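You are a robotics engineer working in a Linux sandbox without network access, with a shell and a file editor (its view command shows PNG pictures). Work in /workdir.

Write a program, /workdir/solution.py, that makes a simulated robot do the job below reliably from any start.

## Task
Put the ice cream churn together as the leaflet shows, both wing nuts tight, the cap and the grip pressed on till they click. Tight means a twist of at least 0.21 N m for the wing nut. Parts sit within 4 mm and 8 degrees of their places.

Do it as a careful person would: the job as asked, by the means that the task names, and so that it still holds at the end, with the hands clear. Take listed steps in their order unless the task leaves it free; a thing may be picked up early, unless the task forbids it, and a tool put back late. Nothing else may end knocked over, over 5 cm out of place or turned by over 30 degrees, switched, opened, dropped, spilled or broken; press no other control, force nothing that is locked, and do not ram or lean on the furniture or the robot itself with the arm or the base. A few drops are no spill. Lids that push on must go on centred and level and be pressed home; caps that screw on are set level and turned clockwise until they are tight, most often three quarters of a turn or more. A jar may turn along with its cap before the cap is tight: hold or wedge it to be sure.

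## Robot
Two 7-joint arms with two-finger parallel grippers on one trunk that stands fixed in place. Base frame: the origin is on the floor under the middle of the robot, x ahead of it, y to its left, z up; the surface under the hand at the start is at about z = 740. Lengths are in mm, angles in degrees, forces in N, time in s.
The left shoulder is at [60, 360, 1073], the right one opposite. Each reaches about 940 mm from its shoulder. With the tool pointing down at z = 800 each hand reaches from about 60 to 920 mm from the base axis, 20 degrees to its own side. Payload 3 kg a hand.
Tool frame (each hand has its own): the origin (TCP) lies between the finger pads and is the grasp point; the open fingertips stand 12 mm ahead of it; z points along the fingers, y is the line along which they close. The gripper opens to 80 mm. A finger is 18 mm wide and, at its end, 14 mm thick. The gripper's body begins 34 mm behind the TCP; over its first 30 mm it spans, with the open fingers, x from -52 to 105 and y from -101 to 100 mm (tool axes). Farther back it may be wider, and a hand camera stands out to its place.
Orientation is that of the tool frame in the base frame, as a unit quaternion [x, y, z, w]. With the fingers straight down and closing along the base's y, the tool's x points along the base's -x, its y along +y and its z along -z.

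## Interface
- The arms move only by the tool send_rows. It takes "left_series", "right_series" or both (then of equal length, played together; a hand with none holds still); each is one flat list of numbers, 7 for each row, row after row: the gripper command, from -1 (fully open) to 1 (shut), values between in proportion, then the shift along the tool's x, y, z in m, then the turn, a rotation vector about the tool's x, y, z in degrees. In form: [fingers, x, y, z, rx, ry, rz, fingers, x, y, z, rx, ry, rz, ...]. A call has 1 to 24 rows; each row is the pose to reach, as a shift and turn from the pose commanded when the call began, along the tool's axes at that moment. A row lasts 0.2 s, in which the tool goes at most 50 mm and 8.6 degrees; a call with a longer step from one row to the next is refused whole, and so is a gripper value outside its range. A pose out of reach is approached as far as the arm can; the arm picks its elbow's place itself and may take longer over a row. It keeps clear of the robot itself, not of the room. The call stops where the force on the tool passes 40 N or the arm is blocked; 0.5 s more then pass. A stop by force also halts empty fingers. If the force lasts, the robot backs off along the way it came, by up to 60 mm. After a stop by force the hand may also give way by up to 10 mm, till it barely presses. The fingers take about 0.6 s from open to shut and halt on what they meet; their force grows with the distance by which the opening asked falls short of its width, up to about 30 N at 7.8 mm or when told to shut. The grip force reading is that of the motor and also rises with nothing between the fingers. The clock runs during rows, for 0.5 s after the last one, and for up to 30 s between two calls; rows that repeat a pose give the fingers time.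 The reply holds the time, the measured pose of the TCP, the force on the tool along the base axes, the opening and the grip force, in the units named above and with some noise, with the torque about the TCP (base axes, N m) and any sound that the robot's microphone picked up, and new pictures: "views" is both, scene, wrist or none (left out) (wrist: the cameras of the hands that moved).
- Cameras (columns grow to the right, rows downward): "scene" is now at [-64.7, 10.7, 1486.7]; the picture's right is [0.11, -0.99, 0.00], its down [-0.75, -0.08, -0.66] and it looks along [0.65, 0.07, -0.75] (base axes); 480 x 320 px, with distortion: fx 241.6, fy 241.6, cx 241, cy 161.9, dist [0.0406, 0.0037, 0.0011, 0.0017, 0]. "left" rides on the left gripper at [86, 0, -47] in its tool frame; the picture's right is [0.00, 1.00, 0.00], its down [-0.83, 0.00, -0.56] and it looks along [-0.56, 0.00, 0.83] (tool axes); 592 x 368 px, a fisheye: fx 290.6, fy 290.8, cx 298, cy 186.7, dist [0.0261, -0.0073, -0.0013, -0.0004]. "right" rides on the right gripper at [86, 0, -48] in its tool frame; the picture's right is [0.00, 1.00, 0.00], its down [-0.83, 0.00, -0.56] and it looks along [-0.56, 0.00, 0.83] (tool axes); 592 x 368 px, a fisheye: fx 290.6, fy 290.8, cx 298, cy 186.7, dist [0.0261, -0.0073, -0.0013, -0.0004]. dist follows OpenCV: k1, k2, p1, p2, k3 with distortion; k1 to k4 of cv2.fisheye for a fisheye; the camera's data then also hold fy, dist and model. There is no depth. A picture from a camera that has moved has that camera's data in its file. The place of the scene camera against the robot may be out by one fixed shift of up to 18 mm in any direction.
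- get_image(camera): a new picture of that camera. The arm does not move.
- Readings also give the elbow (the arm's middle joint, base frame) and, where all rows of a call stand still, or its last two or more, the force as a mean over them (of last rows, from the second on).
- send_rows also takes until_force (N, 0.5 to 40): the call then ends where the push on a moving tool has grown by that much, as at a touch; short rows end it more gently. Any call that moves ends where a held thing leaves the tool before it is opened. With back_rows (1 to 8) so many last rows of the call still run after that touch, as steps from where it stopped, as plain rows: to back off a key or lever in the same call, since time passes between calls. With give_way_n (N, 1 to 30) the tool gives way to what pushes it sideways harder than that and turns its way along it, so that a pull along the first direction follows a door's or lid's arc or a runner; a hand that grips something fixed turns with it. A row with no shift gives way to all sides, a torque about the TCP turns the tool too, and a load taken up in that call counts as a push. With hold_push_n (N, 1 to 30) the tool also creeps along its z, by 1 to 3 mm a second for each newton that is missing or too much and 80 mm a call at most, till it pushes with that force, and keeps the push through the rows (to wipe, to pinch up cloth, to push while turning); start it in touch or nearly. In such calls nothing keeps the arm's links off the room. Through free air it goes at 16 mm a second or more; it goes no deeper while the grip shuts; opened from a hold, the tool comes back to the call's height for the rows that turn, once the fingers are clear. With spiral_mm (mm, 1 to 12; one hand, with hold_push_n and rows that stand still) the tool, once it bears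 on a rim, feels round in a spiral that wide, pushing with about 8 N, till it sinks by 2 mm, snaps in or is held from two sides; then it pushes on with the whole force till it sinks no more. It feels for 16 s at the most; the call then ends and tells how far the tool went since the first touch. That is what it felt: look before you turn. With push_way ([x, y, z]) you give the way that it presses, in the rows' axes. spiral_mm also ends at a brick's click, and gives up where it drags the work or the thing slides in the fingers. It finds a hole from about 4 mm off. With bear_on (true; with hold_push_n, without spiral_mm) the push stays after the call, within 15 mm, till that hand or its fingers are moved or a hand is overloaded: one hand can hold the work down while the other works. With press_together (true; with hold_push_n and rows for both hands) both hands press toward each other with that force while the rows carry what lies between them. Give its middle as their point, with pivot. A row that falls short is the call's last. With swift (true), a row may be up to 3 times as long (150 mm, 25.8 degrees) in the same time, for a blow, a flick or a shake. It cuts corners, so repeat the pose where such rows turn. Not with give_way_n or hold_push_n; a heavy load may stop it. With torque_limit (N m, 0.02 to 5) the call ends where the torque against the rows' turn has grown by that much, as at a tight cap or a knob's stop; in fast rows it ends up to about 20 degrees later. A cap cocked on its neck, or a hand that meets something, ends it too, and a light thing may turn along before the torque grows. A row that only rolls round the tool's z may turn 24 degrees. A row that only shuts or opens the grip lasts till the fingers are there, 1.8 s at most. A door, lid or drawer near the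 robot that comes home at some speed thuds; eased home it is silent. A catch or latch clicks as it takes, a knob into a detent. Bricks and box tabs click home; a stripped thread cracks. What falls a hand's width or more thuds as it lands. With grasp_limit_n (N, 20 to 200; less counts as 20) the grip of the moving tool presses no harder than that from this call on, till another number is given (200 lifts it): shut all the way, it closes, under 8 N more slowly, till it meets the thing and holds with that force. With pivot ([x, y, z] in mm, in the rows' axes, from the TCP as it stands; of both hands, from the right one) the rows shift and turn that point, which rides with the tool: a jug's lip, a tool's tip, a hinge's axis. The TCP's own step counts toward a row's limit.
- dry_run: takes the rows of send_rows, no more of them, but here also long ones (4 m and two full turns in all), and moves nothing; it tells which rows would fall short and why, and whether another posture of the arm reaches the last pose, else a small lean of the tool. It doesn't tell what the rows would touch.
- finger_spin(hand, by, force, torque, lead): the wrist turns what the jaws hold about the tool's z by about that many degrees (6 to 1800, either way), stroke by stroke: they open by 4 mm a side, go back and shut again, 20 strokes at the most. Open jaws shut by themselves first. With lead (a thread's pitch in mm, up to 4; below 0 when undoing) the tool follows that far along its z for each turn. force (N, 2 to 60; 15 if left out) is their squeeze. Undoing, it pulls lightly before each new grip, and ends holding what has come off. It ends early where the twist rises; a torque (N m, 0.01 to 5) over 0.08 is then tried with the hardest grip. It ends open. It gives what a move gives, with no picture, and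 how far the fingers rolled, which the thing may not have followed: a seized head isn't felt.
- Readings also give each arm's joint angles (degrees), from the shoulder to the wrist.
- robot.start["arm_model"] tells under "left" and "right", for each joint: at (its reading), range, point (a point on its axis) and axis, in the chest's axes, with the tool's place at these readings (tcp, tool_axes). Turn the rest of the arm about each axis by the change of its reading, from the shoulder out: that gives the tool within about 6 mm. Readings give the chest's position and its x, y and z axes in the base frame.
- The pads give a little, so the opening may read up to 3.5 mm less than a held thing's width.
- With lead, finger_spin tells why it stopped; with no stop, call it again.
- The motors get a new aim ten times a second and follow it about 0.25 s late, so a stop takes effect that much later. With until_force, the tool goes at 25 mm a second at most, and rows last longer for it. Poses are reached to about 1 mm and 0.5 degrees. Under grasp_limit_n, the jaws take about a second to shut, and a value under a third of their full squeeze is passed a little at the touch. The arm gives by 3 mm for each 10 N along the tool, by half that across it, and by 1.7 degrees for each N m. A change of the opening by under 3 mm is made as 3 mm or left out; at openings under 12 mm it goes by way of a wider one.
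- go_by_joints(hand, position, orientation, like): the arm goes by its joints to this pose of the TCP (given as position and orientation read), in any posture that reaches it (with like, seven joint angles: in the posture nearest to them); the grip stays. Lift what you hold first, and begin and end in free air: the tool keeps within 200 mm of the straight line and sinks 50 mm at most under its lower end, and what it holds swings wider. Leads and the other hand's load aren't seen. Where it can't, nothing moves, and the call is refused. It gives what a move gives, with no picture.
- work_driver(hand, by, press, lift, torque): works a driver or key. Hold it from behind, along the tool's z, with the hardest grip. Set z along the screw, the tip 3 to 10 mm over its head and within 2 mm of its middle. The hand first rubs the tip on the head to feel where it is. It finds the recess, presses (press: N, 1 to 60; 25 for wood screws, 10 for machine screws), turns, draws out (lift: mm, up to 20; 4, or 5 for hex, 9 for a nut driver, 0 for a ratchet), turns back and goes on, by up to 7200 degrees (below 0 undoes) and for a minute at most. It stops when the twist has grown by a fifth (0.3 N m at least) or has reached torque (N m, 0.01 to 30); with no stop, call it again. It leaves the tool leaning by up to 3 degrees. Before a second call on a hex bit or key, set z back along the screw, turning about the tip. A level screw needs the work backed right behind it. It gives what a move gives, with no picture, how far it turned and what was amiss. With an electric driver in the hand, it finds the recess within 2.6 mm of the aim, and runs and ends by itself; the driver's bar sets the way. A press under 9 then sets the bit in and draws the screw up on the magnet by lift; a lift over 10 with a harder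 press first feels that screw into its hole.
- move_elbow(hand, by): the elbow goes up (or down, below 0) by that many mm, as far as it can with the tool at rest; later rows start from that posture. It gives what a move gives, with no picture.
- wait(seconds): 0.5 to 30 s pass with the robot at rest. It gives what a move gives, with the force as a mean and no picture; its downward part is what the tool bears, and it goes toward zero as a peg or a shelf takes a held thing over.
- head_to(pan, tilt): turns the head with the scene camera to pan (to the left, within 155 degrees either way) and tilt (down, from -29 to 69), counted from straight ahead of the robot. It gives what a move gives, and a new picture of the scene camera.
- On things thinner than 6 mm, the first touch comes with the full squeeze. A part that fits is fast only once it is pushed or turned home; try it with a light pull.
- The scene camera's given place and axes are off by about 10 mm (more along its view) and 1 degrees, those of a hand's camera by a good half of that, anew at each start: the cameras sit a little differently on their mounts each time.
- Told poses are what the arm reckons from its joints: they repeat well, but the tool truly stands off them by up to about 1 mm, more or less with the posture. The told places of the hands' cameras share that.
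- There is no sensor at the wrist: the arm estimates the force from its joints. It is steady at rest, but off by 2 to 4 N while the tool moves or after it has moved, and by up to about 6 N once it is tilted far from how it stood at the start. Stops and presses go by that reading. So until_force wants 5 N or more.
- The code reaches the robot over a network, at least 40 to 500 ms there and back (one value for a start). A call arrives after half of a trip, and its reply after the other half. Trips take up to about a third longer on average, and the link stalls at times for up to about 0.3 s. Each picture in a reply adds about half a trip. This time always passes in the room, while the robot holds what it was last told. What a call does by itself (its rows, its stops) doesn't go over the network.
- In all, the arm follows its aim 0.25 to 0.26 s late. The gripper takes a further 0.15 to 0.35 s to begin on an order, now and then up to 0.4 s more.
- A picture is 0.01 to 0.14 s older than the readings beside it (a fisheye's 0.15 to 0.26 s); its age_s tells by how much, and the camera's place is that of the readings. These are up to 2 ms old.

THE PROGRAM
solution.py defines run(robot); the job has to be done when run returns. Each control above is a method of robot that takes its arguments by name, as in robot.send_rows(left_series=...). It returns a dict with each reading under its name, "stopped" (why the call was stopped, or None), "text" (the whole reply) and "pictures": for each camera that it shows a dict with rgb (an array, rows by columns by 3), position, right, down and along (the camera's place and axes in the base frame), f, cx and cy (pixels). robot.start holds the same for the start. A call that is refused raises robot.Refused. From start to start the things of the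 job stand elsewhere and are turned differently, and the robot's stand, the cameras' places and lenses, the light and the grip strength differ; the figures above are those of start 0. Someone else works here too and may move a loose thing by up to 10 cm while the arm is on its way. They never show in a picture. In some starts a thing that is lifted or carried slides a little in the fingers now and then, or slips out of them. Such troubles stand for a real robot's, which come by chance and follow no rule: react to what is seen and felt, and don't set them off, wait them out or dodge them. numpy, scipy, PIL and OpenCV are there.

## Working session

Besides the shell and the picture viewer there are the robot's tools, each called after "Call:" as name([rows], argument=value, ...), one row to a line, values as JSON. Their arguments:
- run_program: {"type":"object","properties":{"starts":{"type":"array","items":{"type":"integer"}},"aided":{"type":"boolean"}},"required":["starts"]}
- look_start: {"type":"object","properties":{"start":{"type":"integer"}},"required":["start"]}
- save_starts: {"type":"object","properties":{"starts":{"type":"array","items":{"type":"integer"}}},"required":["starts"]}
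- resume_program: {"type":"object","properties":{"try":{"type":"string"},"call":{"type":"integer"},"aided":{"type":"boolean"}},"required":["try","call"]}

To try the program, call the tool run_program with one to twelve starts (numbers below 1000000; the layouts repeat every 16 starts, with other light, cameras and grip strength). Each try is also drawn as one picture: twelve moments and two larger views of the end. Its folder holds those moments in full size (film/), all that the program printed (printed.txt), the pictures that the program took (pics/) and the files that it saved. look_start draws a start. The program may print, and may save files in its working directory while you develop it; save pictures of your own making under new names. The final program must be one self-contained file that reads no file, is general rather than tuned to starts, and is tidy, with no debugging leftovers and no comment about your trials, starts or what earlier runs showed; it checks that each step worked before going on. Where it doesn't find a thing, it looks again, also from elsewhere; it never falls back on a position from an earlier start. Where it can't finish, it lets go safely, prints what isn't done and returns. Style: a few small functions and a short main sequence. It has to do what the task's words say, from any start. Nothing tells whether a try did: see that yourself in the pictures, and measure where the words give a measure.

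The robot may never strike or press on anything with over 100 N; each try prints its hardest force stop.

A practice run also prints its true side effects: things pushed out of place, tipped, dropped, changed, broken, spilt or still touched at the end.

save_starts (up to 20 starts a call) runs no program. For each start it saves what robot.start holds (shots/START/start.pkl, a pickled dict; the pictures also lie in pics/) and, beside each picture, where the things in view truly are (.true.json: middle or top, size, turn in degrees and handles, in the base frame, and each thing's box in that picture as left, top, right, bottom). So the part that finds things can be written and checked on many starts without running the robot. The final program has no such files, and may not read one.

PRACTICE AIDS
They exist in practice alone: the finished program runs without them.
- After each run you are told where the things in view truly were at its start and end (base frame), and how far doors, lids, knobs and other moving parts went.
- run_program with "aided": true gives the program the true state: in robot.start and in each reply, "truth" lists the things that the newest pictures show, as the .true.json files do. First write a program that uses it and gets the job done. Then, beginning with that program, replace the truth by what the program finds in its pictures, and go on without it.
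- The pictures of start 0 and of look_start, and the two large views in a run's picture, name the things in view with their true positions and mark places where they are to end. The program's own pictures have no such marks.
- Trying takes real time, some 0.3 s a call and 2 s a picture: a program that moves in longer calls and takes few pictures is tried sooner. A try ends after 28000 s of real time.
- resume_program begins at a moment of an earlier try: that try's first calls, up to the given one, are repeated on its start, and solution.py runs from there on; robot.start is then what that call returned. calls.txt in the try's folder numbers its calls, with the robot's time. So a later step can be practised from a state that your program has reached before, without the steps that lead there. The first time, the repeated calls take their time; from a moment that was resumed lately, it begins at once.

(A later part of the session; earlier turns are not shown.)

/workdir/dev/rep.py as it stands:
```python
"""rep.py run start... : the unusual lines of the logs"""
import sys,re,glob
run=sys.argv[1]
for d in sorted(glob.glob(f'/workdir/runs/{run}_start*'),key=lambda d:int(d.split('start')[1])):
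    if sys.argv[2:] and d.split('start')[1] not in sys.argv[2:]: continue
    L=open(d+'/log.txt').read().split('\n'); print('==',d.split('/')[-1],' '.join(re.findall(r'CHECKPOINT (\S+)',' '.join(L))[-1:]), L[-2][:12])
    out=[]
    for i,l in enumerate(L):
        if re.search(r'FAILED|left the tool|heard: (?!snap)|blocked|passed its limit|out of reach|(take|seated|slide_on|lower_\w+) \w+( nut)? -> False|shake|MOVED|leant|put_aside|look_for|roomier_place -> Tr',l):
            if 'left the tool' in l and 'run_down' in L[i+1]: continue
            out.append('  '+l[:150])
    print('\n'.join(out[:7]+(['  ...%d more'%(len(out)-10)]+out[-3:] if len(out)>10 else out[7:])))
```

Call:
run_program(starts=[106,108,113,114,115,116,117,118,119,120,121,122])

```text
start 106: the program ran to its end; ended at 1747 s after 869 calls; force stops 0; side effects: none; picture: runs/061_start106/film.png
truly, at the start (base frame, mm): churn tub middle [619.0, 113.0, 822.0], turned -81.0 degrees; cream can middle [779.0, 7.0, 792.0], turned 100.0 degrees; churn dasher middle [769.0, 345.0, 824.0], turned 71.0 degrees; can lid middle [456.0, 266.0, 752.0], turned 85.0 degrees; churn yoke middle [456.0, -108.0, 746.0], turned 95.0 degrees; bearing bush middle [800.0, 170.0, 750.0], turned 42.0 degrees; churn crank middle [463.0, 69.0, 759.0], turned -7.0 degrees; wing nut middle [671.0, -199.0, 746.0], turned 69.0 degrees; wing nut middle [558.0, -84.0, 746.0], turned -94.0 degrees; crank grip middle [810.0, -158.0, 752.0], turned 119.0 degrees
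truly, at the end (base frame, mm): churn tub middle [629.0, 114.0, 822.0], turned -86.0 degrees; cream can middle [629.0, 115.0, 806.0], turned 44.0 degrees; can lid middle [629.0, 115.0, 865.0], turned 52.0 degrees; churn yoke middle [629.0, 113.0, 886.0], turned 94.0 degrees; bearing bush middle [629.0, 114.0, 890.0], turned 76.0 degrees; churn crank middle [632.0, 86.0, 918.0], turned -84.0 degrees; wing nut middle [636.0, 19.0, 902.0], turned -138.0 degrees; wing nut middle [622.0, 209.0, 902.0], turned -141.0 degrees; shaft cap middle [629.0, 114.0, 927.0], turned 53.0 degrees; crank grip middle [635.0, 56.0, 926.0], turned -104.0 degrees

start 108: the program ran to its end; ended at 1453 s after 747 calls; force stops 0; side effects: none; picture: runs/061_start108/film.png
truly, at the start (base frame, mm): churn tub middle [671.0, 53.0, 822.0], turned -92.0 degrees; cream can middle [718.0, 271.0, 792.0], turned -116.0 degrees; churn dasher middle [714.0, 408.0, 824.0], turned 169.0 degrees; can lid middle [472.0, 338.0, 752.0], turned 79.0 degrees; churn yoke middle [817.0, -258.0, 746.0], turned -147.0 degrees; bearing bush middle [573.0, 245.0, 750.0], turned 95.0 degrees; churn crank middle [451.0, -120.0, 759.0], turned -13.0 degrees; wing nut middle [421.0, -49.0, 746.0], turned 9.0 degrees; wing nut middle [711.0, -107.0, 746.0], turned -39.0 degrees; shaft cap middle [594.0, -322.0, 748.0], turned -60.0 degrees; crank grip middle [545.0, -129.0, 752.0], turned 8.0 degrees
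truly, at the end (base frame, mm): churn tub middle [679.0, 39.0, 822.0], turned -92.0 degrees; cream can middle [679.0, 39.0, 806.0], turned -121.0 degrees; can lid middle [679.0, 39.0, 865.0], turned -10.0 degrees; churn yoke middle [678.0, 39.0, 886.0], turned -92.0 degrees; bearing bush middle [679.0, 39.0, 890.0], turned 29.0 degrees; churn crank middle [678.0, 11.0, 918.0], turned -93.0 degrees; wing nut middle [682.0, 134.0, 902.0], turned -147.0 degrees; wing nut middle [676.0, -56.0, 902.0], turned -89.0 degrees; shaft cap middle [679.0, 40.0, 927.0], turned 5.0 degrees; crank grip middle [676.0, -19.0, 927.0], turned -154.0 degrees

start 113: the program ran to its end; ended at 1374 s after 681 calls; force stops 0; side effects: none; picture: runs/061_start113/film.png
truly, at the start (base frame, mm): churn tub middle [626.0, 102.0, 822.0], turned -90.0 degrees; cream can middle [689.0, 321.0, 792.0], turned -168.0 degrees; churn dasher middle [775.0, 468.0, 824.0], turned -63.0 degrees; can lid middle [525.0, 304.0, 752.0], turned 95.0 degrees; churn yoke middle [502.0, -129.0, 746.0], turned -45.0 degrees; bearing bush middle [475.0, 156.0, 750.0], turned -13.0 degrees; churn crank middle [614.0, -287.0, 759.0], turned -11.0 degrees; wing nut middle [766.0, -139.0, 746.0], turned 83.0 degrees; wing nut middle [715.0, -74.0, 746.0], turned 106.0 degrees; shaft cap middle [727.0, -225.0, 748.0], turned -30.0 degrees; crank grip middle [870.0, -275.0, 752.0], turned 155.0 degrees
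truly, at the end (base frame, mm): churn tub middle [634.0, 96.0, 822.0], turned -105.0 degrees; cream can middle [634.0, 96.0, 806.0], turned 179.0 degrees; can lid middle [634.0, 97.0, 865.0], turned 78.0 degrees; churn yoke middle [634.0, 96.0, 886.0], turned -105.0 degrees; bearing bush middle [634.0, 96.0, 890.0], turned -32.0 degrees; churn crank middle [628.0, 69.0, 918.0], turned -105.0 degrees; wing nut middle [609.0, 4.0, 902.0], turned -149.0 degrees; wing nut middle [659.0, 187.0, 902.0], turned -157.0 degrees; shaft cap middle [634.0, 96.0, 927.0], turned -15.0 degrees; crank grip middle [620.0, 40.0, 926.0], turned -117.0 degrees

start 114: the program ran to its end; ended at 1511 s after 788 calls; force stops 0; side effects: none; picture: runs/061_start114/film.png
truly, at the start (base frame, mm): churn tub middle [521.0, 21.0, 822.0], turned -177.0 degrees; cream can middle [735.0, 110.0, 792.0], turned 38.0 degrees; churn dasher middle [760.0, 243.0, 824.0], turned -149.0 degrees; can lid middle [558.0, 226.0, 752.0], turned 131.0 degrees; churn yoke middle [650.0, -248.0, 746.0], turned -85.0 degrees; bearing bush middle [730.0, 350.0, 750.0], turned 133.0 degrees; churn crank middle [772.0, -141.0, 759.0], turned -21.0 degrees; wing nut middle [470.0, -187.0, 746.0], turned -46.0 degrees; wing nut middle [731.0, -209.0, 746.0], turned -126.0 degrees; shaft cap middle [763.0, -29.0, 748.0], turned -14.0 degrees; crank grip middle [579.0, -239.0, 752.0], turned 157.0 degrees
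truly, at the end (base frame, mm): churn tub middle [524.0, 26.0, 822.0], turned 177.0 degrees; cream can middle [525.0, 25.0, 806.0], turned 31.0 degrees; churn dasher middle [524.0, 26.0, 842.0], turned 177.0 degrees; can lid middle [525.0, 26.0, 865.0], turned 130.0 degrees; churn yoke middle [524.0, 26.0, 886.0], turned 177.0 degrees; bearing bush middle [524.0, 26.0, 890.0], turned 81.0 degrees; churn crank middle [496.0, 28.0, 918.0], turned 177.0 degrees; wing nut middle [619.0, 21.0, 902.0], turned -176.0 degrees; wing nut middle [429.0, 31.0, 902.0], turned -56.0 degrees; shaft cap middle [525.0, 26.0, 927.0], turned 106.0 degrees; crank grip middle [466.0, 29.0, 927.0], turned -31.0 degrees

start 115: the program ran to its end; ended at 1880 s after 844 calls; force stops 0; side effects: none; picture: runs/061_start115/film.png
truly, at the start (base frame, mm): churn tub middle [715.0, 212.0, 822.0], turned -85.0 degrees; cream can middle [914.0, 255.0, 792.0], turned 168.0 degrees; churn dasher middle [795.0, 525.0, 824.0], turned -131.0 degrees; can lid middle [596.0, 454.0, 752.0], turned -2.0 degrees; churn yoke middle [571.0, -283.0, 746.0], turned -103.0 degrees; bearing bush middle [807.0, 386.0, 750.0], turned 95.0 degrees; churn crank middle [602.0, -89.0, 759.0], turned -58.0 degrees; wing nut middle [871.0, 74.0, 746.0], turned -127.0 degrees; wing nut middle [591.0, 96.0, 746.0], turned 73.0 degrees; shaft cap middle [877.0, -293.0, 748.0], turned 47.0 degrees; crank grip middle [705.0, -203.0, 752.0], turned 143.0 degrees
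truly, at the end (base frame, mm): churn tub middle [678.0, 353.0, 822.0], turned -94.0 degrees; cream can middle [678.0, 352.0, 806.0], turned -136.0 degrees; can lid middle [679.0, 353.0, 865.0], turned -35.0 degrees; churn yoke middle [678.0, 353.0, 886.0], turned -94.0 degrees; bearing bush middle [678.0, 353.0, 890.0], turned 177.0 degrees; churn crank middle [677.0, 325.0, 918.0], turned -94.0 degrees; wing nut middle [685.0, 447.0, 902.0], turned 23.0 degrees; wing nut middle [672.0, 258.0, 902.0], turned -172.0 degrees; shaft cap middle [679.0, 353.0, 927.0], turned -166.0 degrees; crank grip middle [675.0, 295.0, 927.0], turned 98.0 degrees

start 116: the program ran to its end; ended at 1355 s after 661 calls; force stops 0; side effects: none; picture: runs/061_start116/film.png
truly, at the start (base frame, mm): churn tub middle [560.0, 18.0, 822.0], turned -115.0 degrees; cream can middle [923.0, 301.0, 792.0], turned 103.0 degrees; churn dasher middle [805.0, 345.0, 824.0], turned 84.0 degrees; can lid middle [587.0, 355.0, 752.0], turned -158.0 degrees; churn yoke middle [554.0, -264.0, 746.0], turned 88.0 degrees; bearing bush middle [708.0, 205.0, 750.0], turned 32.0 degrees; churn crank middle [746.0, 110.0, 759.0], turned 113.0 degrees; wing nut middle [771.0, -367.0, 746.0], turned -66.0 degrees; wing nut middle [609.0, -365.0, 746.0], turned -89.0 degrees; shaft cap middle [672.0, -223.0, 748.0], turned -47.0 degrees; crank grip middle [849.0, -73.0, 752.0], turned -108.0 degrees
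truly, at the end (base frame, mm): churn tub middle [558.0, 15.0, 822.0], turned -115.0 degrees; cream can middle [559.0, 14.0, 806.0], turned -163.0 degrees; churn dasher middle [560.0, 15.0, 842.0], turned 65.0 degrees; can lid middle [559.0, 15.0, 865.0], turned 173.0 degrees; churn yoke middle [559.0, 14.0, 886.0], turned 65.0 degrees; bearing bush middle [559.0, 15.0, 890.0], turned 36.0 degrees; churn crank middle [547.0, -11.0, 918.0], turned -115.0 degrees; wing nut middle [519.0, -71.0, 902.0], turned -100.0 degrees; wing nut middle [598.0, 101.0, 902.0], turned -44.0 degrees; shaft cap middle [559.0, 15.0, 927.0], turned -11.0 degrees; crank grip middle [535.0, -38.0, 927.0], turned -37.0 degrees

start 117: the program ran to its end; ended at 1265 s after 662 calls; force stops 0; side effects: none; picture: runs/061_start117/film.png
truly, at the start (base frame, mm): churn tub middle [560.0, 68.0, 822.0], turned -88.0 degrees; cream can middle [748.0, 198.0, 792.0], turned -3.0 degrees; churn dasher middle [866.0, 332.0, 824.0], turned -150.0 degrees; can lid middle [490.0, 276.0, 752.0], turned 122.0 degrees; churn yoke middle [788.0, -437.0, 746.0], turned -12.0 degrees; bearing bush middle [787.0, -29.0, 750.0], turned 160.0 degrees; churn crank middle [761.0, -174.0, 759.0], turned 87.0 degrees; wing nut middle [704.0, 86.0, 746.0], turned 6.0 degrees; wing nut middle [544.0, -86.0, 746.0], turned 0.0 degrees; shaft cap middle [825.0, -255.0, 748.0], turned 11.0 degrees; crank grip middle [721.0, -274.0, 752.0], turned 37.0 degrees
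truly, at the end (base frame, mm): churn tub middle [563.0, 71.0, 822.0], turned -96.0 degrees; cream can middle [564.0, 72.0, 806.0], turned -62.0 degrees; can lid middle [565.0, 72.0, 865.0], turned 87.0 degrees; churn yoke middle [564.0, 71.0, 886.0], turned 84.0 degrees; bearing bush middle [564.0, 71.0, 890.0], turned -148.0 degrees; churn crank middle [562.0, 43.0, 918.0], turned -96.0 degrees; wing nut middle [553.0, -23.0, 902.0], turned -3.0 degrees; wing nut middle [574.0, 166.0, 902.0], turned -56.0 degrees; shaft cap middle [565.0, 71.0, 928.0], turned 35.0 degrees; crank grip middle [559.0, 13.0, 926.0], turned -7.0 degrees

start 118: the program ran to its end; ended at 1395 s after 663 calls; force stops 1, the hardest at 40 N; side effects: none; picture: runs/061_start118/film.png
truly, at the start (base frame, mm): churn tub middle [624.0, -81.0, 822.0], turned -90.0 degrees; cream can middle [609.0, 250.0, 792.0], turned -107.0 degrees; churn dasher middle [840.0, 272.0, 824.0], turned -176.0 degrees; can lid middle [574.0, 378.0, 752.0], turned 38.0 degrees; churn yoke middle [426.0, -297.0, 746.0], turned -131.0 degrees; bearing bush middle [531.0, 140.0, 750.0], turned -84.0 degrees; churn crank middle [621.0, -242.0, 759.0], turned -152.0 degrees; wing nut middle [432.0, 98.0, 746.0], turned 45.0 degrees; wing nut middle [698.0, -266.0, 746.0], turned 63.0 degrees; shaft cap middle [503.0, 3.0, 748.0], turned 18.0 degrees; crank grip middle [733.0, -395.0, 752.0], turned 5.0 degrees
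truly, at the end (base frame, mm): churn tub middle [624.0, -91.0, 822.0], turned -80.0 degrees; cream can middle [624.0, -90.0, 806.0], turned -89.0 degrees; can lid middle [624.0, -91.0, 865.0], turned -12.0 degrees; churn yoke middle [624.0, -92.0, 886.0], turned -80.0 degrees; bearing bush middle [624.0, -92.0, 890.0], turned -142.0 degrees; churn crank middle [629.0, -120.0, 918.0], turned -82.0 degrees; wing nut middle [608.0, 2.0, 902.0], turned 140.0 degrees; wing nut middle [640.0, -185.0, 902.0], turned -56.0 degrees; shaft cap middle [625.0, -92.0, 928.0], turned -2.0 degrees; crank grip middle [633.0, -150.0, 925.0], turned 129.0 degrees

start 119: the program ran to its end; ended at 1732 s after 771 calls; force stops 0; side effects: none; picture: runs/061_start119/film.png
truly, at the start (base frame, mm): churn tub middle [560.0, 122.0, 822.0], turned -177.0 degrees; cream can middle [700.0, 349.0, 792.0], turned 118.0 degrees; churn dasher middle [705.0, 480.0, 824.0], turned 21.0 degrees; can lid middle [355.0, 263.0, 752.0], turned -59.0 degrees; churn yoke middle [612.0, -139.0, 746.0], turned 173.0 degrees; bearing bush middle [444.0, 504.0, 750.0], turned -44.0 degrees; churn crank middle [369.0, 109.0, 759.0], turned -45.0 degrees; wing nut middle [771.0, -239.0, 746.0], turned 78.0 degrees; wing nut middle [657.0, -245.0, 746.0], turned -44.0 degrees; shaft cap middle [760.0, -72.0, 748.0], turned -19.0 degrees; crank grip middle [531.0, -19.0, 752.0], turned 3.0 degrees; leaflet middle [914.0, 69.0, 873.0], turned -94.0 degrees
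truly, at the end (base frame, mm): churn tub middle [560.0, 120.0, 822.0], turned -179.0 degrees; cream can middle [561.0, 121.0, 806.0], turned 121.0 degrees; can lid middle [561.0, 120.0, 865.0], turned -88.0 degrees; churn yoke middle [560.0, 120.0, 886.0], turned -179.0 degrees; bearing bush middle [561.0, 120.0, 890.0], turned -12.0 degrees; churn crank middle [533.0, 120.0, 918.0], turned -180.0 degrees; wing nut middle [655.0, 122.0, 902.0], turned -94.0 degrees; wing nut middle [465.0, 119.0, 902.0], turned 108.0 degrees; shaft cap middle [561.0, 120.0, 927.0], turned 40.0 degrees; crank grip middle [503.0, 120.0, 927.0], turned 32.0 degrees

start 120: the program ran to its end; ended at 1507 s after 675 calls; force stops 0; side effects: none; picture: runs/061_start120/film.png
truly, at the start (base frame, mm): churn tub middle [620.0, 97.0, 822.0], turned -21.0 degrees; cream can middle [583.0, 334.0, 792.0], turned 68.0 degrees; churn dasher middle [361.0, 236.0, 824.0], turned -21.0 degrees; can lid middle [789.0, 432.0, 752.0], turned -140.0 degrees; churn yoke middle [495.0, -103.0, 746.0], turned -164.0 degrees; bearing bush middle [385.0, 332.0, 750.0], turned -90.0 degrees; churn crank middle [554.0, -232.0, 759.0], turned 72.0 degrees; wing nut middle [445.0, 205.0, 746.0], turned 139.0 degrees; wing nut middle [664.0, -118.0, 746.0], turned -98.0 degrees; shaft cap middle [854.0, -246.0, 748.0], turned -28.0 degrees; crank grip middle [654.0, -180.0, 752.0], turned 36.0 degrees; leaflet middle [890.0, 114.0, 873.0], turned -85.0 degrees
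truly, at the end (base frame, mm): churn tub middle [615.0, 95.0, 822.0], turned -16.0 degrees; cream can middle [614.0, 96.0, 806.0], turned 31.0 degrees; can lid middle [614.0, 96.0, 865.0], turned -157.0 degrees; churn yoke middle [615.0, 95.0, 886.0], turned 164.0 degrees; bearing bush middle [615.0, 95.0, 890.0], turned -106.0 degrees; churn crank middle [642.0, 87.0, 918.0], turned -17.0 degrees; wing nut middle [706.0, 69.0, 902.0], turned 24.0 degrees; wing nut middle [524.0, 122.0, 902.0], turned -65.0 degrees; shaft cap middle [615.0, 96.0, 927.0], turned 18.0 degrees; crank grip middle [671.0, 79.0, 926.0], turned -63.0 degrees

start 121: the program ran to its end; ended at 1657 s after 780 calls; force stops 0; side effects: none; picture: runs/061_start121/film.png
truly, at the start (base frame, mm): churn tub middle [650.0, 118.0, 822.0], turned 174.0 degrees; cream can middle [802.0, 343.0, 792.0], turned 148.0 degrees; churn dasher middle [749.0, 546.0, 824.0], turned 98.0 degrees; can lid middle [493.0, 422.0, 752.0], turned 53.0 degrees; churn yoke middle [457.0, -1.0, 746.0], turned 109.0 degrees; bearing bush middle [849.0, 134.0, 750.0], turned -8.0 degrees; churn crank middle [699.0, -128.0, 759.0], turned -20.0 degrees; wing nut middle [747.0, -40.0, 746.0], turned 147.0 degrees; wing nut middle [840.0, 0.0, 746.0], turned 84.0 degrees; shaft cap middle [776.0, -223.0, 748.0], turned -24.0 degrees; crank grip middle [604.0, -215.0, 752.0], turned -100.0 degrees
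truly, at the end (base frame, mm): churn tub middle [567.0, 132.0, 822.0], turned 173.0 degrees; cream can middle [568.0, 131.0, 806.0], turned 111.0 degrees; churn dasher middle [569.0, 131.0, 842.0], turned 83.0 degrees; can lid middle [568.0, 131.0, 865.0], turned 15.0 degrees; churn yoke middle [567.0, 131.0, 886.0], turned 173.0 degrees; bearing bush middle [568.0, 131.0, 890.0], turned -135.0 degrees; churn crank middle [540.0, 135.0, 918.0], turned 173.0 degrees; wing nut middle [662.0, 120.0, 902.0], turned 33.0 degrees; wing nut middle [473.0, 143.0, 902.0], turned -125.0 degrees; shaft cap middle [568.0, 131.0, 927.0], turned 25.0 degrees; crank grip middle [510.0, 139.0, 926.0], turned -35.0 degrees

start 122: the program ran to its end; ended at 1419 s after 709 calls; force stops 0; side effects: none; picture: runs/061_start122/film.png
truly, at the start (base frame, mm): churn tub middle [619.0, 112.0, 822.0], turned -81.0 degrees; cream can middle [779.0, 7.0, 792.0], turned 100.0 degrees; churn dasher middle [770.0, 345.0, 824.0], turned 71.0 degrees; can lid middle [457.0, 265.0, 752.0], turned 85.0 degrees; churn yoke middle [456.0, -109.0, 746.0], turned 95.0 degrees; bearing bush middle [800.0, 169.0, 750.0], turned 42.0 degrees; churn crank middle [463.0, 69.0, 759.0], turned -7.0 degrees; wing nut middle [671.0, -199.0, 746.0], turned 69.0 degrees; wing nut middle [558.0, -84.0, 746.0], turned -94.0 degrees; shaft cap middle [747.0, 145.0, 748.0], turned 47.0 degrees; crank grip middle [810.0, -158.0, 752.0], turned 119.0 degrees
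truly, at the end (base frame, mm): churn tub middle [619.0, 108.0, 822.0], turned -79.0 degrees; cream can middle [619.0, 109.0, 806.0], turned 49.0 degrees; can lid middle [619.0, 108.0, 865.0], turned 63.0 degrees; churn yoke middle [619.0, 107.0, 886.0], turned 101.0 degrees; bearing bush middle [618.0, 108.0, 890.0], turned 48.0 degrees; churn crank middle [624.0, 80.0, 918.0], turned -80.0 degrees; wing nut middle [601.0, 201.0, 902.0], turned -163.0 degrees; wing nut middle [637.0, 15.0, 902.0], turned 107.0 degrees; shaft cap middle [619.0, 108.0, 927.0], turned 84.0 degrees; crank grip middle [629.0, 51.0, 927.0], turned -40.0 degrees
```

```bash
cd /workdir/dev && python3 rep.py 061 2>&1 | cut -c1-200 | head -120
```

```text
== 061_start106 grip7 1737 #864 v2
  239 #109 v38    > send_rows in row 3 (right hand): the held thing left the tool  F [ 1.  -0.1 -1.6] z 784.60
  240 #109 v38 take FAILED the lid slipped out of the fingers
  240 #109 v38 place FAILED the lid slipped out of the fingers
  260 #116 v41 seated left -> False
  281 #125 v45 look_for -> None <456.4 265.7 740.5 y-1.4 l0.0>
  304 #137 v49    > send_rows in row 3 (right hand): the held thing left the tool  F [ 0.   1.4 -1.5] z 826.70
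  306 #137 v49 sight FAILED the lid slipped out of the fingers
  ...23 more
  1556 #772 v212 seated left -> False
  1577 #781 v216 look_for -> None <752.8 -136.0 751.7 y30.4 l90.0>
  1630 #803 v222 take grip -> False w 38.10
== 061_start108 grip7 1442 #740 v1
  233 #109 v39    > send_rows in row 22 (right hand): the held thing left the tool heard: thud F [-0.5  0.1  2.1] z 955.90
  239 #109 v39 sight FAILED the lid slipped out of the fingers
  239 #109 v39 place FAILED the lid slipped out of the fingers
  257 #116 v42 seated left -> False
  278 #126 v46 look_for -> None <632.0 169.4 763.6 y1.4 l180.0>
  362 #149 v51 take lid -> False w 38.40
  864 #416 v116    > send_rows in row 3 (left hand): the held thing left the tool  F [-1.7 -1.6  1.5] z 775.40
  ...2 more
  871 #419 v118 seated left -> False
  891 #429 v122 look_for -> None <742.3 471.8 740.7 y-177.1 l0.0>
  1353 #685 v180 take grip -> False w 36.60
== 061_start113 grip7 1363 #676 v1
  1242 #618 v160    > send_rows  left hand out of reach, approached as far as the arm can: row 19 (row 19: the arm is stretched; short by 1.0 mm and 4.0
  1248 #619 v160    > send_rows  left hand out of reach, approached as far as the arm can: row 1 (row 1: the arm is stretched; short by 0.0 mm and 5.0 d
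  1250 #620 v160    > send_rows  left hand out of reach, approached as far as the arm can: row 5 (row 5: the arm is stretched; short by 40.0 mm and 0.0 
== 061_start114 grip7 1501 #782 v2
  918 #503 v123    > send_rows in row 10 (left hand): the held thing left the tool  F [ 1.5 -2.   0. ] z 780.90
  922 #503 v123 sight FAILED the bush slipped out of the fingers
  922 #503 v123 place FAILED the bush slipped out of the fingers
  931 #508 v126 seated left -> False
  952 #517 v130 look_for -> None <685.4 271.5 748.6 y-78.5 l63.0>
  1086 #577 v149    > send_rows in row 9 (right hand): the held thing left the tool  F [ 1.5 -0.1 -0.3] z 850.50
  1090 #577 v149 sight FAILED the crank slipped out of the fingers
  ...8 more
  1240 #644 v175 slide_on FAILED the crank slid in the fingers
  1240 #644 v175 place FAILED the crank slid in the fingers
  1260 #651 v176 put_aside right -> None
== 061_start115 grip7 1871 #839 v2
  117 #40 v15 take can -> False w 15.80
  130 #42 v16 take can -> False w 15.80
  356 #148 v52    > send_rows in row 3 (left hand): the held thing left the tool heard: thud F [ 3.2  1.4 -0.1] z 931.40
  357 #148 v52 sight FAILED the yoke slipped out of the fingers
  357 #148 v52 place FAILED the yoke slipped out of the fingers
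  367 #153 v55 seated left -> False
  390 #163 v59 look_for -> None <701.2 -9.4 739.2 y87.7 l0.0>
  ...17 more
  1037 #438 v130 churn MOVED <688.8 324.1 740.0 y-90.4 l0.0> <705.3 321.0 740.0 y-81.4 l0.0>
  1421 #622 v166 churn MOVED <659.3 351.0 740.0 y-84.4 l0.0> <677.8 353.3 740.0 y-93.8 l0.0>
  1724 #766 v207 take grip -> False w 38.00
== 061_start116 grip7 1343 #655 v1
  259 #102 v38 take lid -> False w 38.60
  264 #104 v39 take lid -> False w 38.60
  389 #166 v60 take wing nut -> False w 46.10
  1152 #573 v155 take grip -> False w 38.00
  1152 #574 v155    > send_rows  right hand out of reach, approached as far as the arm can: row 9 (row 9: the arm is stretched; short by 3.0 mm and 6.0 
  1174 #575 v155    > send_rows  right hand out of reach, approached as far as the arm can: row 2 (row 2: the arm is stretched; short by 10.0 mm and 0.0
== 061_start117 grip7 1255 #657 v1
  294 #138 v48 take yoke -> False w 57.10
  302 #141 v49 take yoke -> False w 57.10
  425 #191 v64 take wing nut -> False w 46.20
  456 #208 v69    > send_rows  left hand out of reach, approached as far as the arm can: row 8 (row 8: the arm is stretched; short by 2.0 mm and 4.0 deg
  459 #209 v69    > send_rows  left hand out of reach, approached as far as the arm can: row 2 (row 2: the arm is stretched; short by 2.0 mm and 4.0 deg
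  460 #210 v69    > send_rows  left hand out of reach, approached as far as the arm can: row 4 (row 4: the arm is stretched; short by 12.0 mm and 0.0 de
  1000 #518 v133 sight FAILED the crank slid in the fingers
  1000 #518 v133 place FAILED the crank slid in the fingers
  1017 #525 v134 put_aside right -> None
== 061_start118 grip7 1384 #657 v1
  1007 #493 v121    > send_rows in row 4 (right hand): the force on the tool passed its limit at 40 N (the readings are from after the the right tool we
  1226 #590 v149 take grip -> False w 37.60
== 061_start119 grip7 1720 #765 v2
  1025 #492 v123    > send_rows in row 19 (left hand): the held thing left the tool  F [0.7 1.3 0.3] z 862.20
  1031 #492 v123 sight FAILED the bush slipped out of the fingers
  1031 #492 v123 place FAILED the bush slipped out of the fingers
  1040 #497 v126 seated left -> False
  1063 #506 v130 look_for -> None <554.8 285.3 760.1 y-0.0 l180.0>
  1118 #519 v134    > send_rows in row 16 (left hand): the arm was blocked (forearm on something outside) the left forearm leant on something, up to 35 
  1122 #519 v134 set_down FAILED the left hand did not arrive (stopped in row 16 (left hand): the arm was blocked (forearm on something outside); the co
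  ...10 more
  1518 #685 v190 take grip -> False w 57.10
  1538 #687 v191 take grip -> False w 53.10
  1604 #706 v195    > send_rows  left hand out of reach, approached as far as the arm can: row 12 (row 12: the arm is stretched; short by 4.0 mm and 3.0
== 061_start120 grip7 1494 #668 v1
  1319 #589 v150    > send_rows  left hand out of reach, approached as far as the arm can: row 15 (row 15: the arm is stretched; short by 4.0 mm and 9.0
  1325 #590 v150    > send_rows  left hand out of reach, approached as far as the arm can: row 1 (row 1: the arm is stretched; short by 7.0 mm and 5.0 d
  1326 #591 v150    > send_rows  left hand out of reach, approached as far as the arm can: row 4 (row 4: the arm is stretched; short by 25.0 mm and 0.0 
  1328 #591 v150 set_down FAILED the left arm refused a move: it found no way there; nothing moved
  1328 #591 v150 place FAILED the left arm refused a move: it found no way there; nothing moved
  1344 #598 v151 put_aside left -> None
  1350 #601 v152 take grip -> False w 36.70
== 061_start121 grip7 1643 #773 v2
  401 #173 v59 place FAILED the wing nut could not be taken
  422 #178 v61 seated left -> False
  445 #188 v65 look_for -> None <700.6 -366.0 747.3 y-177.0 l100.0>
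  549 #233 v79    > send_rows in row 15 (right hand): the held thing left the tool  F [ 0.3 -0.8  0.2] z 795.60
  554 #233 v79 sight FAILED the wing nut slipped out of the fingers
  554 #233 v79 place FAILED the wing nut slipped out of the fingers
  567 #238 v81 seated left -> False
  ...9 more
  1039 #472 v137    > send_rows  left hand out of reach, approached as far as the arm can: row 8 (row 8: the arm is stretched; short by 3.0 mm and 7.0 d
  1042 #473 v137    > send_rows  left hand out of reach, approached as far as the arm can: row 2 (row 2: the arm is stretched; short by 3.0 mm and 7.0 d
  1044 #474 v137    > send_rows  left hand out of reach, approached as far as the arm can: row 4 (row 4: the arm is stretched; short by 12.0 mm and 0.0 
== 061_start122 grip7 1409 #704 v1
  102 #42 v17    > send_rows in row 3 (right hand): the held thing left the tool  F [ 0.1  0.3 -0.6] z 881.20
  103 #42 v17 sight FAILED the can slipped out of the fingers
  103 #42 v17 place FAILED the can slipped out of the fingers
  120 #49 v20 seated left -> False
  141 #58 v24 look_for -> None <777.4 4.4 740.8 y0.5 l0.0>
  531 #243 v80    > send_rows in row 4 (left hand): the held thing left the tool  F [ 0.9 -0.3  0.1] z 804.00
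  534 #243 v80 sight FAILED the wing nut slipped out of the fingers
  534 #243 v80 place FAILED the wing nut slipped out of the fingers
  540 #246 v82 seated left -> False
  561 #256 v86 look_for -> None <510.0 -122.3 739.9 y150.2 l0.0>
```

View /workdir/runs/061_start118/film.png

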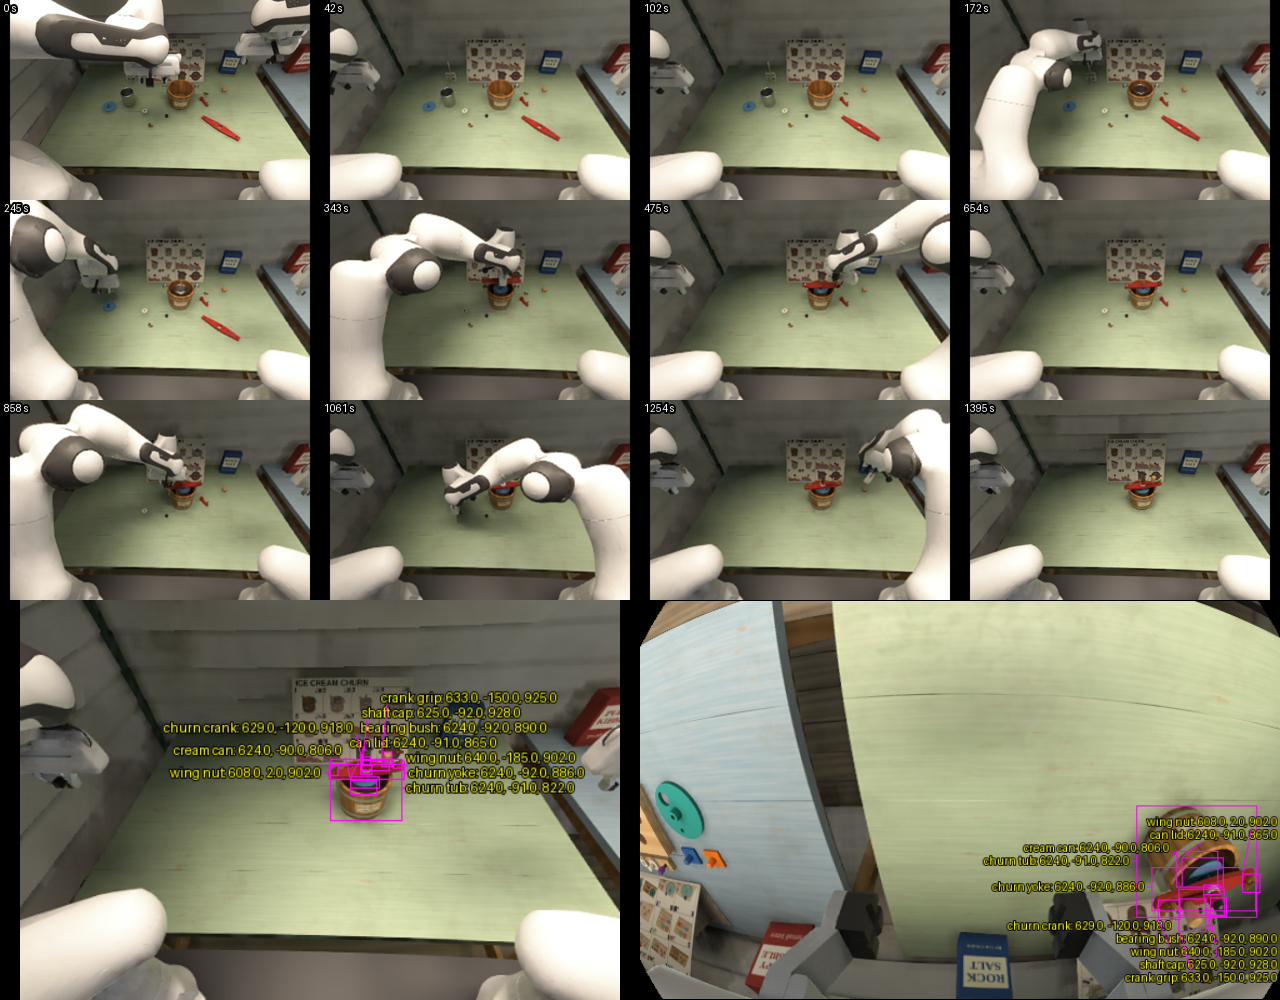

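```bash
cd /workdir/runs; grep -n -i -E "leant|blocked|passed its limit|struck|rammed" 061_*/printed.txt | cut -c1-520; echo; grep -n -B12 -A8 "passed its limit" 061_start118/printed.txt | cut -c1-220
```

```text
(no output)
```

```bash
cd /workdir/runs; grep -n -B14 -A26 "forearm on something outside) the left" 061_start119/printed.txt | cut -c1-220 | head -70; ls 061_start119 061_start119/film
```

```text
061_start119:
calls.txt
cp_bush8.pkl
cp_can4.pkl
cp_cap10.pkl
cp_crank3.pkl
cp_dasher9.pkl
cp_grip7.pkl
cp_lid1.pkl
cp_nut5.pkl
cp_nut6.pkl
cp_survey.pkl
cp_yoke2.pkl
film
film.png
log.txt
pics
printed.txt
solution.py
v000.pkl
v001.pkl
v002.pkl
v003.pkl
v004.pkl
v005.pkl
v006.pkl
v007.pkl
v008.pkl
v009.pkl
v010.pkl
v011.pkl
v012.pkl
v013.pkl
v014.pkl
v015.pkl
v016.pkl
v017.pkl
v018.pkl
v019.pkl
v020.pkl
v021.pkl
v022.pkl
v023.pkl
v024.pkl
v025.pkl
v026.pkl
v027.pkl
v028.pkl
v029.pkl
v030.pkl
v031.pkl
v032.pkl
v033.pkl
v034.pkl
v035.pkl
v036.pkl
v037.pkl
v038.pkl
v039.pkl
v040.pkl
v041.pkl
v042.pkl
v043.pkl
v044.pkl
v045.pkl
v046.pkl
v047.pkl
v048.pkl
v049.pkl
v050.pkl
v051.pkl
v052.pkl
v053.pkl
v054.pkl
v055.pkl
v056.pkl
v057.pkl
v058.pkl
v059.pkl
v060.pkl
v061.pkl
v062.pkl
v063.pkl
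v064.pkl
v065.pkl
v066.pkl
v067.pkl
v068.pkl
v069.pkl
v070.pkl
v071.pkl
v072.pkl
v073.pkl
v074.pkl
v075.pkl
v076.pkl
v077.pkl
v078.pkl
v079.pkl
v080.pkl
v081.pkl
v082.pkl
v083.pkl
v084.pkl
v085.pkl
v086.pkl
v087.pkl
v088.pkl
v089.pkl
v090.pkl
v091.pkl
v092.pkl
v093.pkl
v094.pkl
v095.pkl
v096.pkl
v097.pkl
v098.pkl
v099.pkl
v100.pkl
v101.pkl
v102.pkl
v103.pkl
v104.pkl
v105.pkl
v106.pkl
v107.pkl
v108.pkl
v109.pkl
v110.pkl
v111.pkl
v112.pkl
v113.pkl
v114.pkl
v115.pkl
v116.pkl
v117.pkl
v118.pkl
v119.pkl
v120.pkl
v121.pkl
v122.pkl
v123.pkl
v124.pkl
v125.pkl
v126.pkl
v127.pkl
v128.pkl
v129.pkl
v130.pkl
v131.pkl
v132.pkl
v133.pkl
v134.pkl
v135.pkl
v136.pkl
v137.pkl
v138.pkl
v139.pkl
v140.pkl
v141.pkl
v142.pkl
v143.pkl
v144.pkl
v145.pkl
v146.pkl
v147.pkl
v148.pkl
v149.pkl
v150.pkl
v151.pkl
v152.pkl
v153.pkl
v154.pkl
v155.pkl
v156.pkl
v157.pkl
v158.pkl
v159.pkl
v160.pkl
v161.pkl
v162.pkl
v163.pkl
v164.pkl
v165.pkl
v166.pkl
v167.pkl
v168.pkl
v169.pkl
v170.pkl
v171.pkl
v172.pkl
v173.pkl
v174.pkl
v175.pkl
v176.pkl
v177.pkl
v178.pkl
v179.pkl
v180.pkl
v181.pkl
v182.pkl
v183.pkl
v184.pkl
v185.pkl
v186.pkl
v187.pkl
v188.pkl
v189.pkl
v190.pkl
v191.pkl
v192.pkl
v193.pkl
v194.pkl
v195.pkl
v196.pkl
v197.pkl
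v198.pkl
v199.pkl
v200.pkl
v201.pkl
v202.pkl
v203.pkl
v204.pkl
v205.pkl
v206.pkl
v207.pkl
v208.pkl
v209.pkl
v210.pkl
v211.pkl
v212.pkl

061_start119/film:
00_0s.png
01_54s.png
02_104s.png
03_175s.png
04_280s.png
05_391s.png
06_600s.png
07_779s.png
08_958s.png
09_1192s.png
10_1391s.png
11_1732s.png
```

```bash
cd /workdir/runs; grep -n -i -E "leant|blocked|passed its limit|struck|rammed" 06[1]_*/log.txt | cut -c1-520; echo; grep -n -B12 -A8 "passed its limit" 061_start118/log.txt | cut -c1-200
```

```text
061_start118/log.txt:235:1007 #493 v121    > send_rows in row 4 (right hand): the force on the tool passed its limit at 40 N (the readings are from after the the right tool went since the first touch: [-0.8, -0.5, -11.0] F [-0.2 -1.6  2.7] z 905.60
061_start119/log.txt:248:1118 #519 v134    > send_rows in row 16 (left hand): the arm was blocked (forearm on something outside) the left forearm leant on something, up to 35 N F [0.7 2.2 1. ] z 791.70
061_start119/log.txt:249:1122 #519 v134 set_down FAILED the left hand did not arrive (stopped in row 16 (left hand): the arm was blocked (forearm on something outside); the commanded pose is now the measured one)
061_start119/log.txt:250:1122 #519 v134 place FAILED the left hand did not arrive (stopped in row 16 (left hand): the arm was blocked (forearm on something outside); the commanded pose is now the measured one)

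223-970 #474 v117 shut 30.70
224-972 #476 v118 measure_load right -> 0.69 [0.21, -0.11, 25.23, 0.12, 0.21, 75.0]
225-972 #476 v118 take bush -> True w 30.70
226-981 #479 v119 measure_load right -> 0.61 [0.15, -0.85, 25.07, 0.31, 0.41, 75.0]
227-985 #481 v120 measure_load right -> 0.62 [0.08, -0.96, 24.98, 0.26, 0.32, 75.0]
228-988 #483 v121 measure_load right -> 0.68 [0.04, -0.88, 24.9, 0.2, 0.25, 75.0]
229-988 #483 v121 sight right dasher -> <623.6 -93.9 879.8 y-51.7 l0.0> tub <623.6 -92.0 740.1 y-80.0 l0.0>
230-996 #487 v121 steer right -> None off -0.14 0.66 39.6 [-0.3 -0.2  1.8]
231-996 #488 v121    > send_rows in row 22 (right hand): the force on the tool changed by as much as was asked  F [0.2 0.8 1.5] z 916.50
232-1003 #490 v121    > send_rows in row 3 (right hand): the force on the tool changed by as much as was asked  F [0.5 0.3 1. ] z 916.60
233-1006 #492 v121    > send_rows in row 4 (right hand): the force on the tool changed by as much as was asked  F [-1.6 -0.4  0.9] z 916.60
234-1007 #493 v121    PRESS _send2 stops so far: 1, the hardest at 40 N
235:1007 #493 v121    > send_rows in row 4 (right hand): the force on the tool passed its limit at 40 N (the readings are from after the the right tool went since the first touch: [-0.8, -0.5, -11.0] 
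236-1010 #494 v122 measure_load right -> 0.74 [0.08, -1.07, 24.99, -0.1, -0.02, 75.0]
237-1010 #494 v122 slide_on right -> True off -1.00 -0.04 0.8 [-0.1 -1.6  2.4]
238-1018 #499 v124 inspect right bush -> True <623.6 -93.7 880.9 y-51.8 l2.4> tub <623.7 -92.1 740.3 y-80.1 l0.0> <623.9 -93.9 758.3 y-82.0 l0.0>
239-1018 #499 v124 seated right -> True
240-1018 #499 v124 place -> None
241-1018 #499 v124 CHECKPOINT bush8 real 1735
242-1018 #499 v124 plan crank <645.1 -229.3 739.9 y-151.2 l0.0> (Tr(right yp[90.  0.] w8 goal<574.9 201.6 740.0 y-150.0 l0.0>) c118 False)
243-1028 #501 v125 find_again crank -> True <645.1 -229.6 739.4 y-152.4 l0.0>
```

```bash
cd /workdir/runs; grep -n -B14 -A16 "forearm on something outside) the left" 061_start119/log.txt | cut -c1-220 | head -50; sed -n 516,524p 061_start119/calls.txt | cut -c1-300
```

```text
234-1025 #492 v123    > send_rows in row 19 (left hand): the held thing left the tool  F [0.7 1.3 0.3] z 862.20
235-1031 #492 v123 sight FAILED the bush slipped out of the fingers
236-1031 #492 v123 place FAILED the bush slipped out of the fingers
237-1040 #497 v126 inspect left bush -> False <559.7 120.5 878.5 y-174.7 l2.4> tub <560.2 120.4 740.1 y-179.3 l0.0> <560.0 119.8 758.1 y-176.1 l0.0>
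238-1040 #497 v126 seated left -> False
239-1063 #506 v130 find -> None
240-1063 #506 v130 look_for -> None <554.8 285.3 760.1 y-0.0 l180.0>
241-1063 #506 v130 plan bush <554.8 285.3 760.1 y-0.0 l180.0> (Tr(left yp[-90. -45.] w32 goal<670.2 438.5 760.6 y8.5 l105.0>) c315 False)
242-1105 #511 v131 find_again bush -> True <554.5 285.7 759.9 y-0.0 l180.0>
243-1113 #515 v133 approach bush -> True <554.6 286.4 760.2 y-0.0 l180.0>
244-1115 #516 v133 shut 30.60
245-1118 #518 v134 measure_load left -> 0.66 [-0.72, -0.72, -4.63, 76.45, -132.37, -20.3]
246-1118 #518 v134 take bush -> True w 30.60
247-1118 #519 v134    PRESS _send2 stops so far: 1
248:1118 #519 v134    > send_rows in row 16 (left hand): the arm was blocked (forearm on something outside) the left forearm leant on something, up to 35 N F [0.7 2.2 1. ] z 791.70
249-1122 #519 v134 set_down FAILED the left hand did not arrive (stopped in row 16 (left hand): the arm was blocked (forearm on something outside); the commanded pose is now the measured one)
250-1122 #519 v134 place FAILED the left hand did not arrive (stopped in row 16 (left hand): the arm was blocked (forearm on something outside); the commanded pose is now the measured one)
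251-1129 #522 v135 measure_load left -> 0.68 [-0.93, -0.6, -4.9, 76.24, -132.1, -20.67]
252-1137 #526 v135 set_down left -> None
253-1137 #526 v135 put_aside left -> None
254-1137 #526 v135 plan bush <682.6 443.5 761.6 y69.5 l108.9> (None False)
255-1137 #526 v135 place FAILED the bush could not be taken
256-1157 #531 v138 inspect left bush -> False <559.0 120.1 878.6 y-175.8 l2.5> tub <559.9 120.2 740.1 y-179.0 l0.0> <559.8 119.8 758.1 y-177.8 l0.0>
257-1157 #531 v138 seated left -> False
258-1181 #541 v142 find -> None
259-1181 #541 v142 look_for -> None <695.0 442.5 749.1 y-117.6 l63.0>
260-1181 #541 v142 plan bush <695.0 442.5 749.1 y-117.6 l63.0> (Tr(left yp[ 90. -53.] w32 goal<768.0 455.5 741.7 y0.0 l10.0>) c145 False)
261-1198 #544 v143 find_again bush -> True <694.2 442.7 749.1 y-117.4 l63.0>
262-1206 #548 v145 approach bush -> True <694.3 442.4 748.4 y-117.8 l63.0>
263-1208 #549 v145 shut 30.80
264-1210 #551 v146 measure_load left -> 0.65 [-15.01, -0.71, 15.7, -49.03, -49.14, 79.95]
516 1115.4 s send_rows
517 1116.7 s send_rows
518 1117.7 s send_rows
519 1122.4 s send_rows
520 1126.2 s send_rows
521 1128.0 s move_elbow
522 1128.9 s send_rows
523 1131.3 s send_rows
524 1134.7 s send_rows
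```

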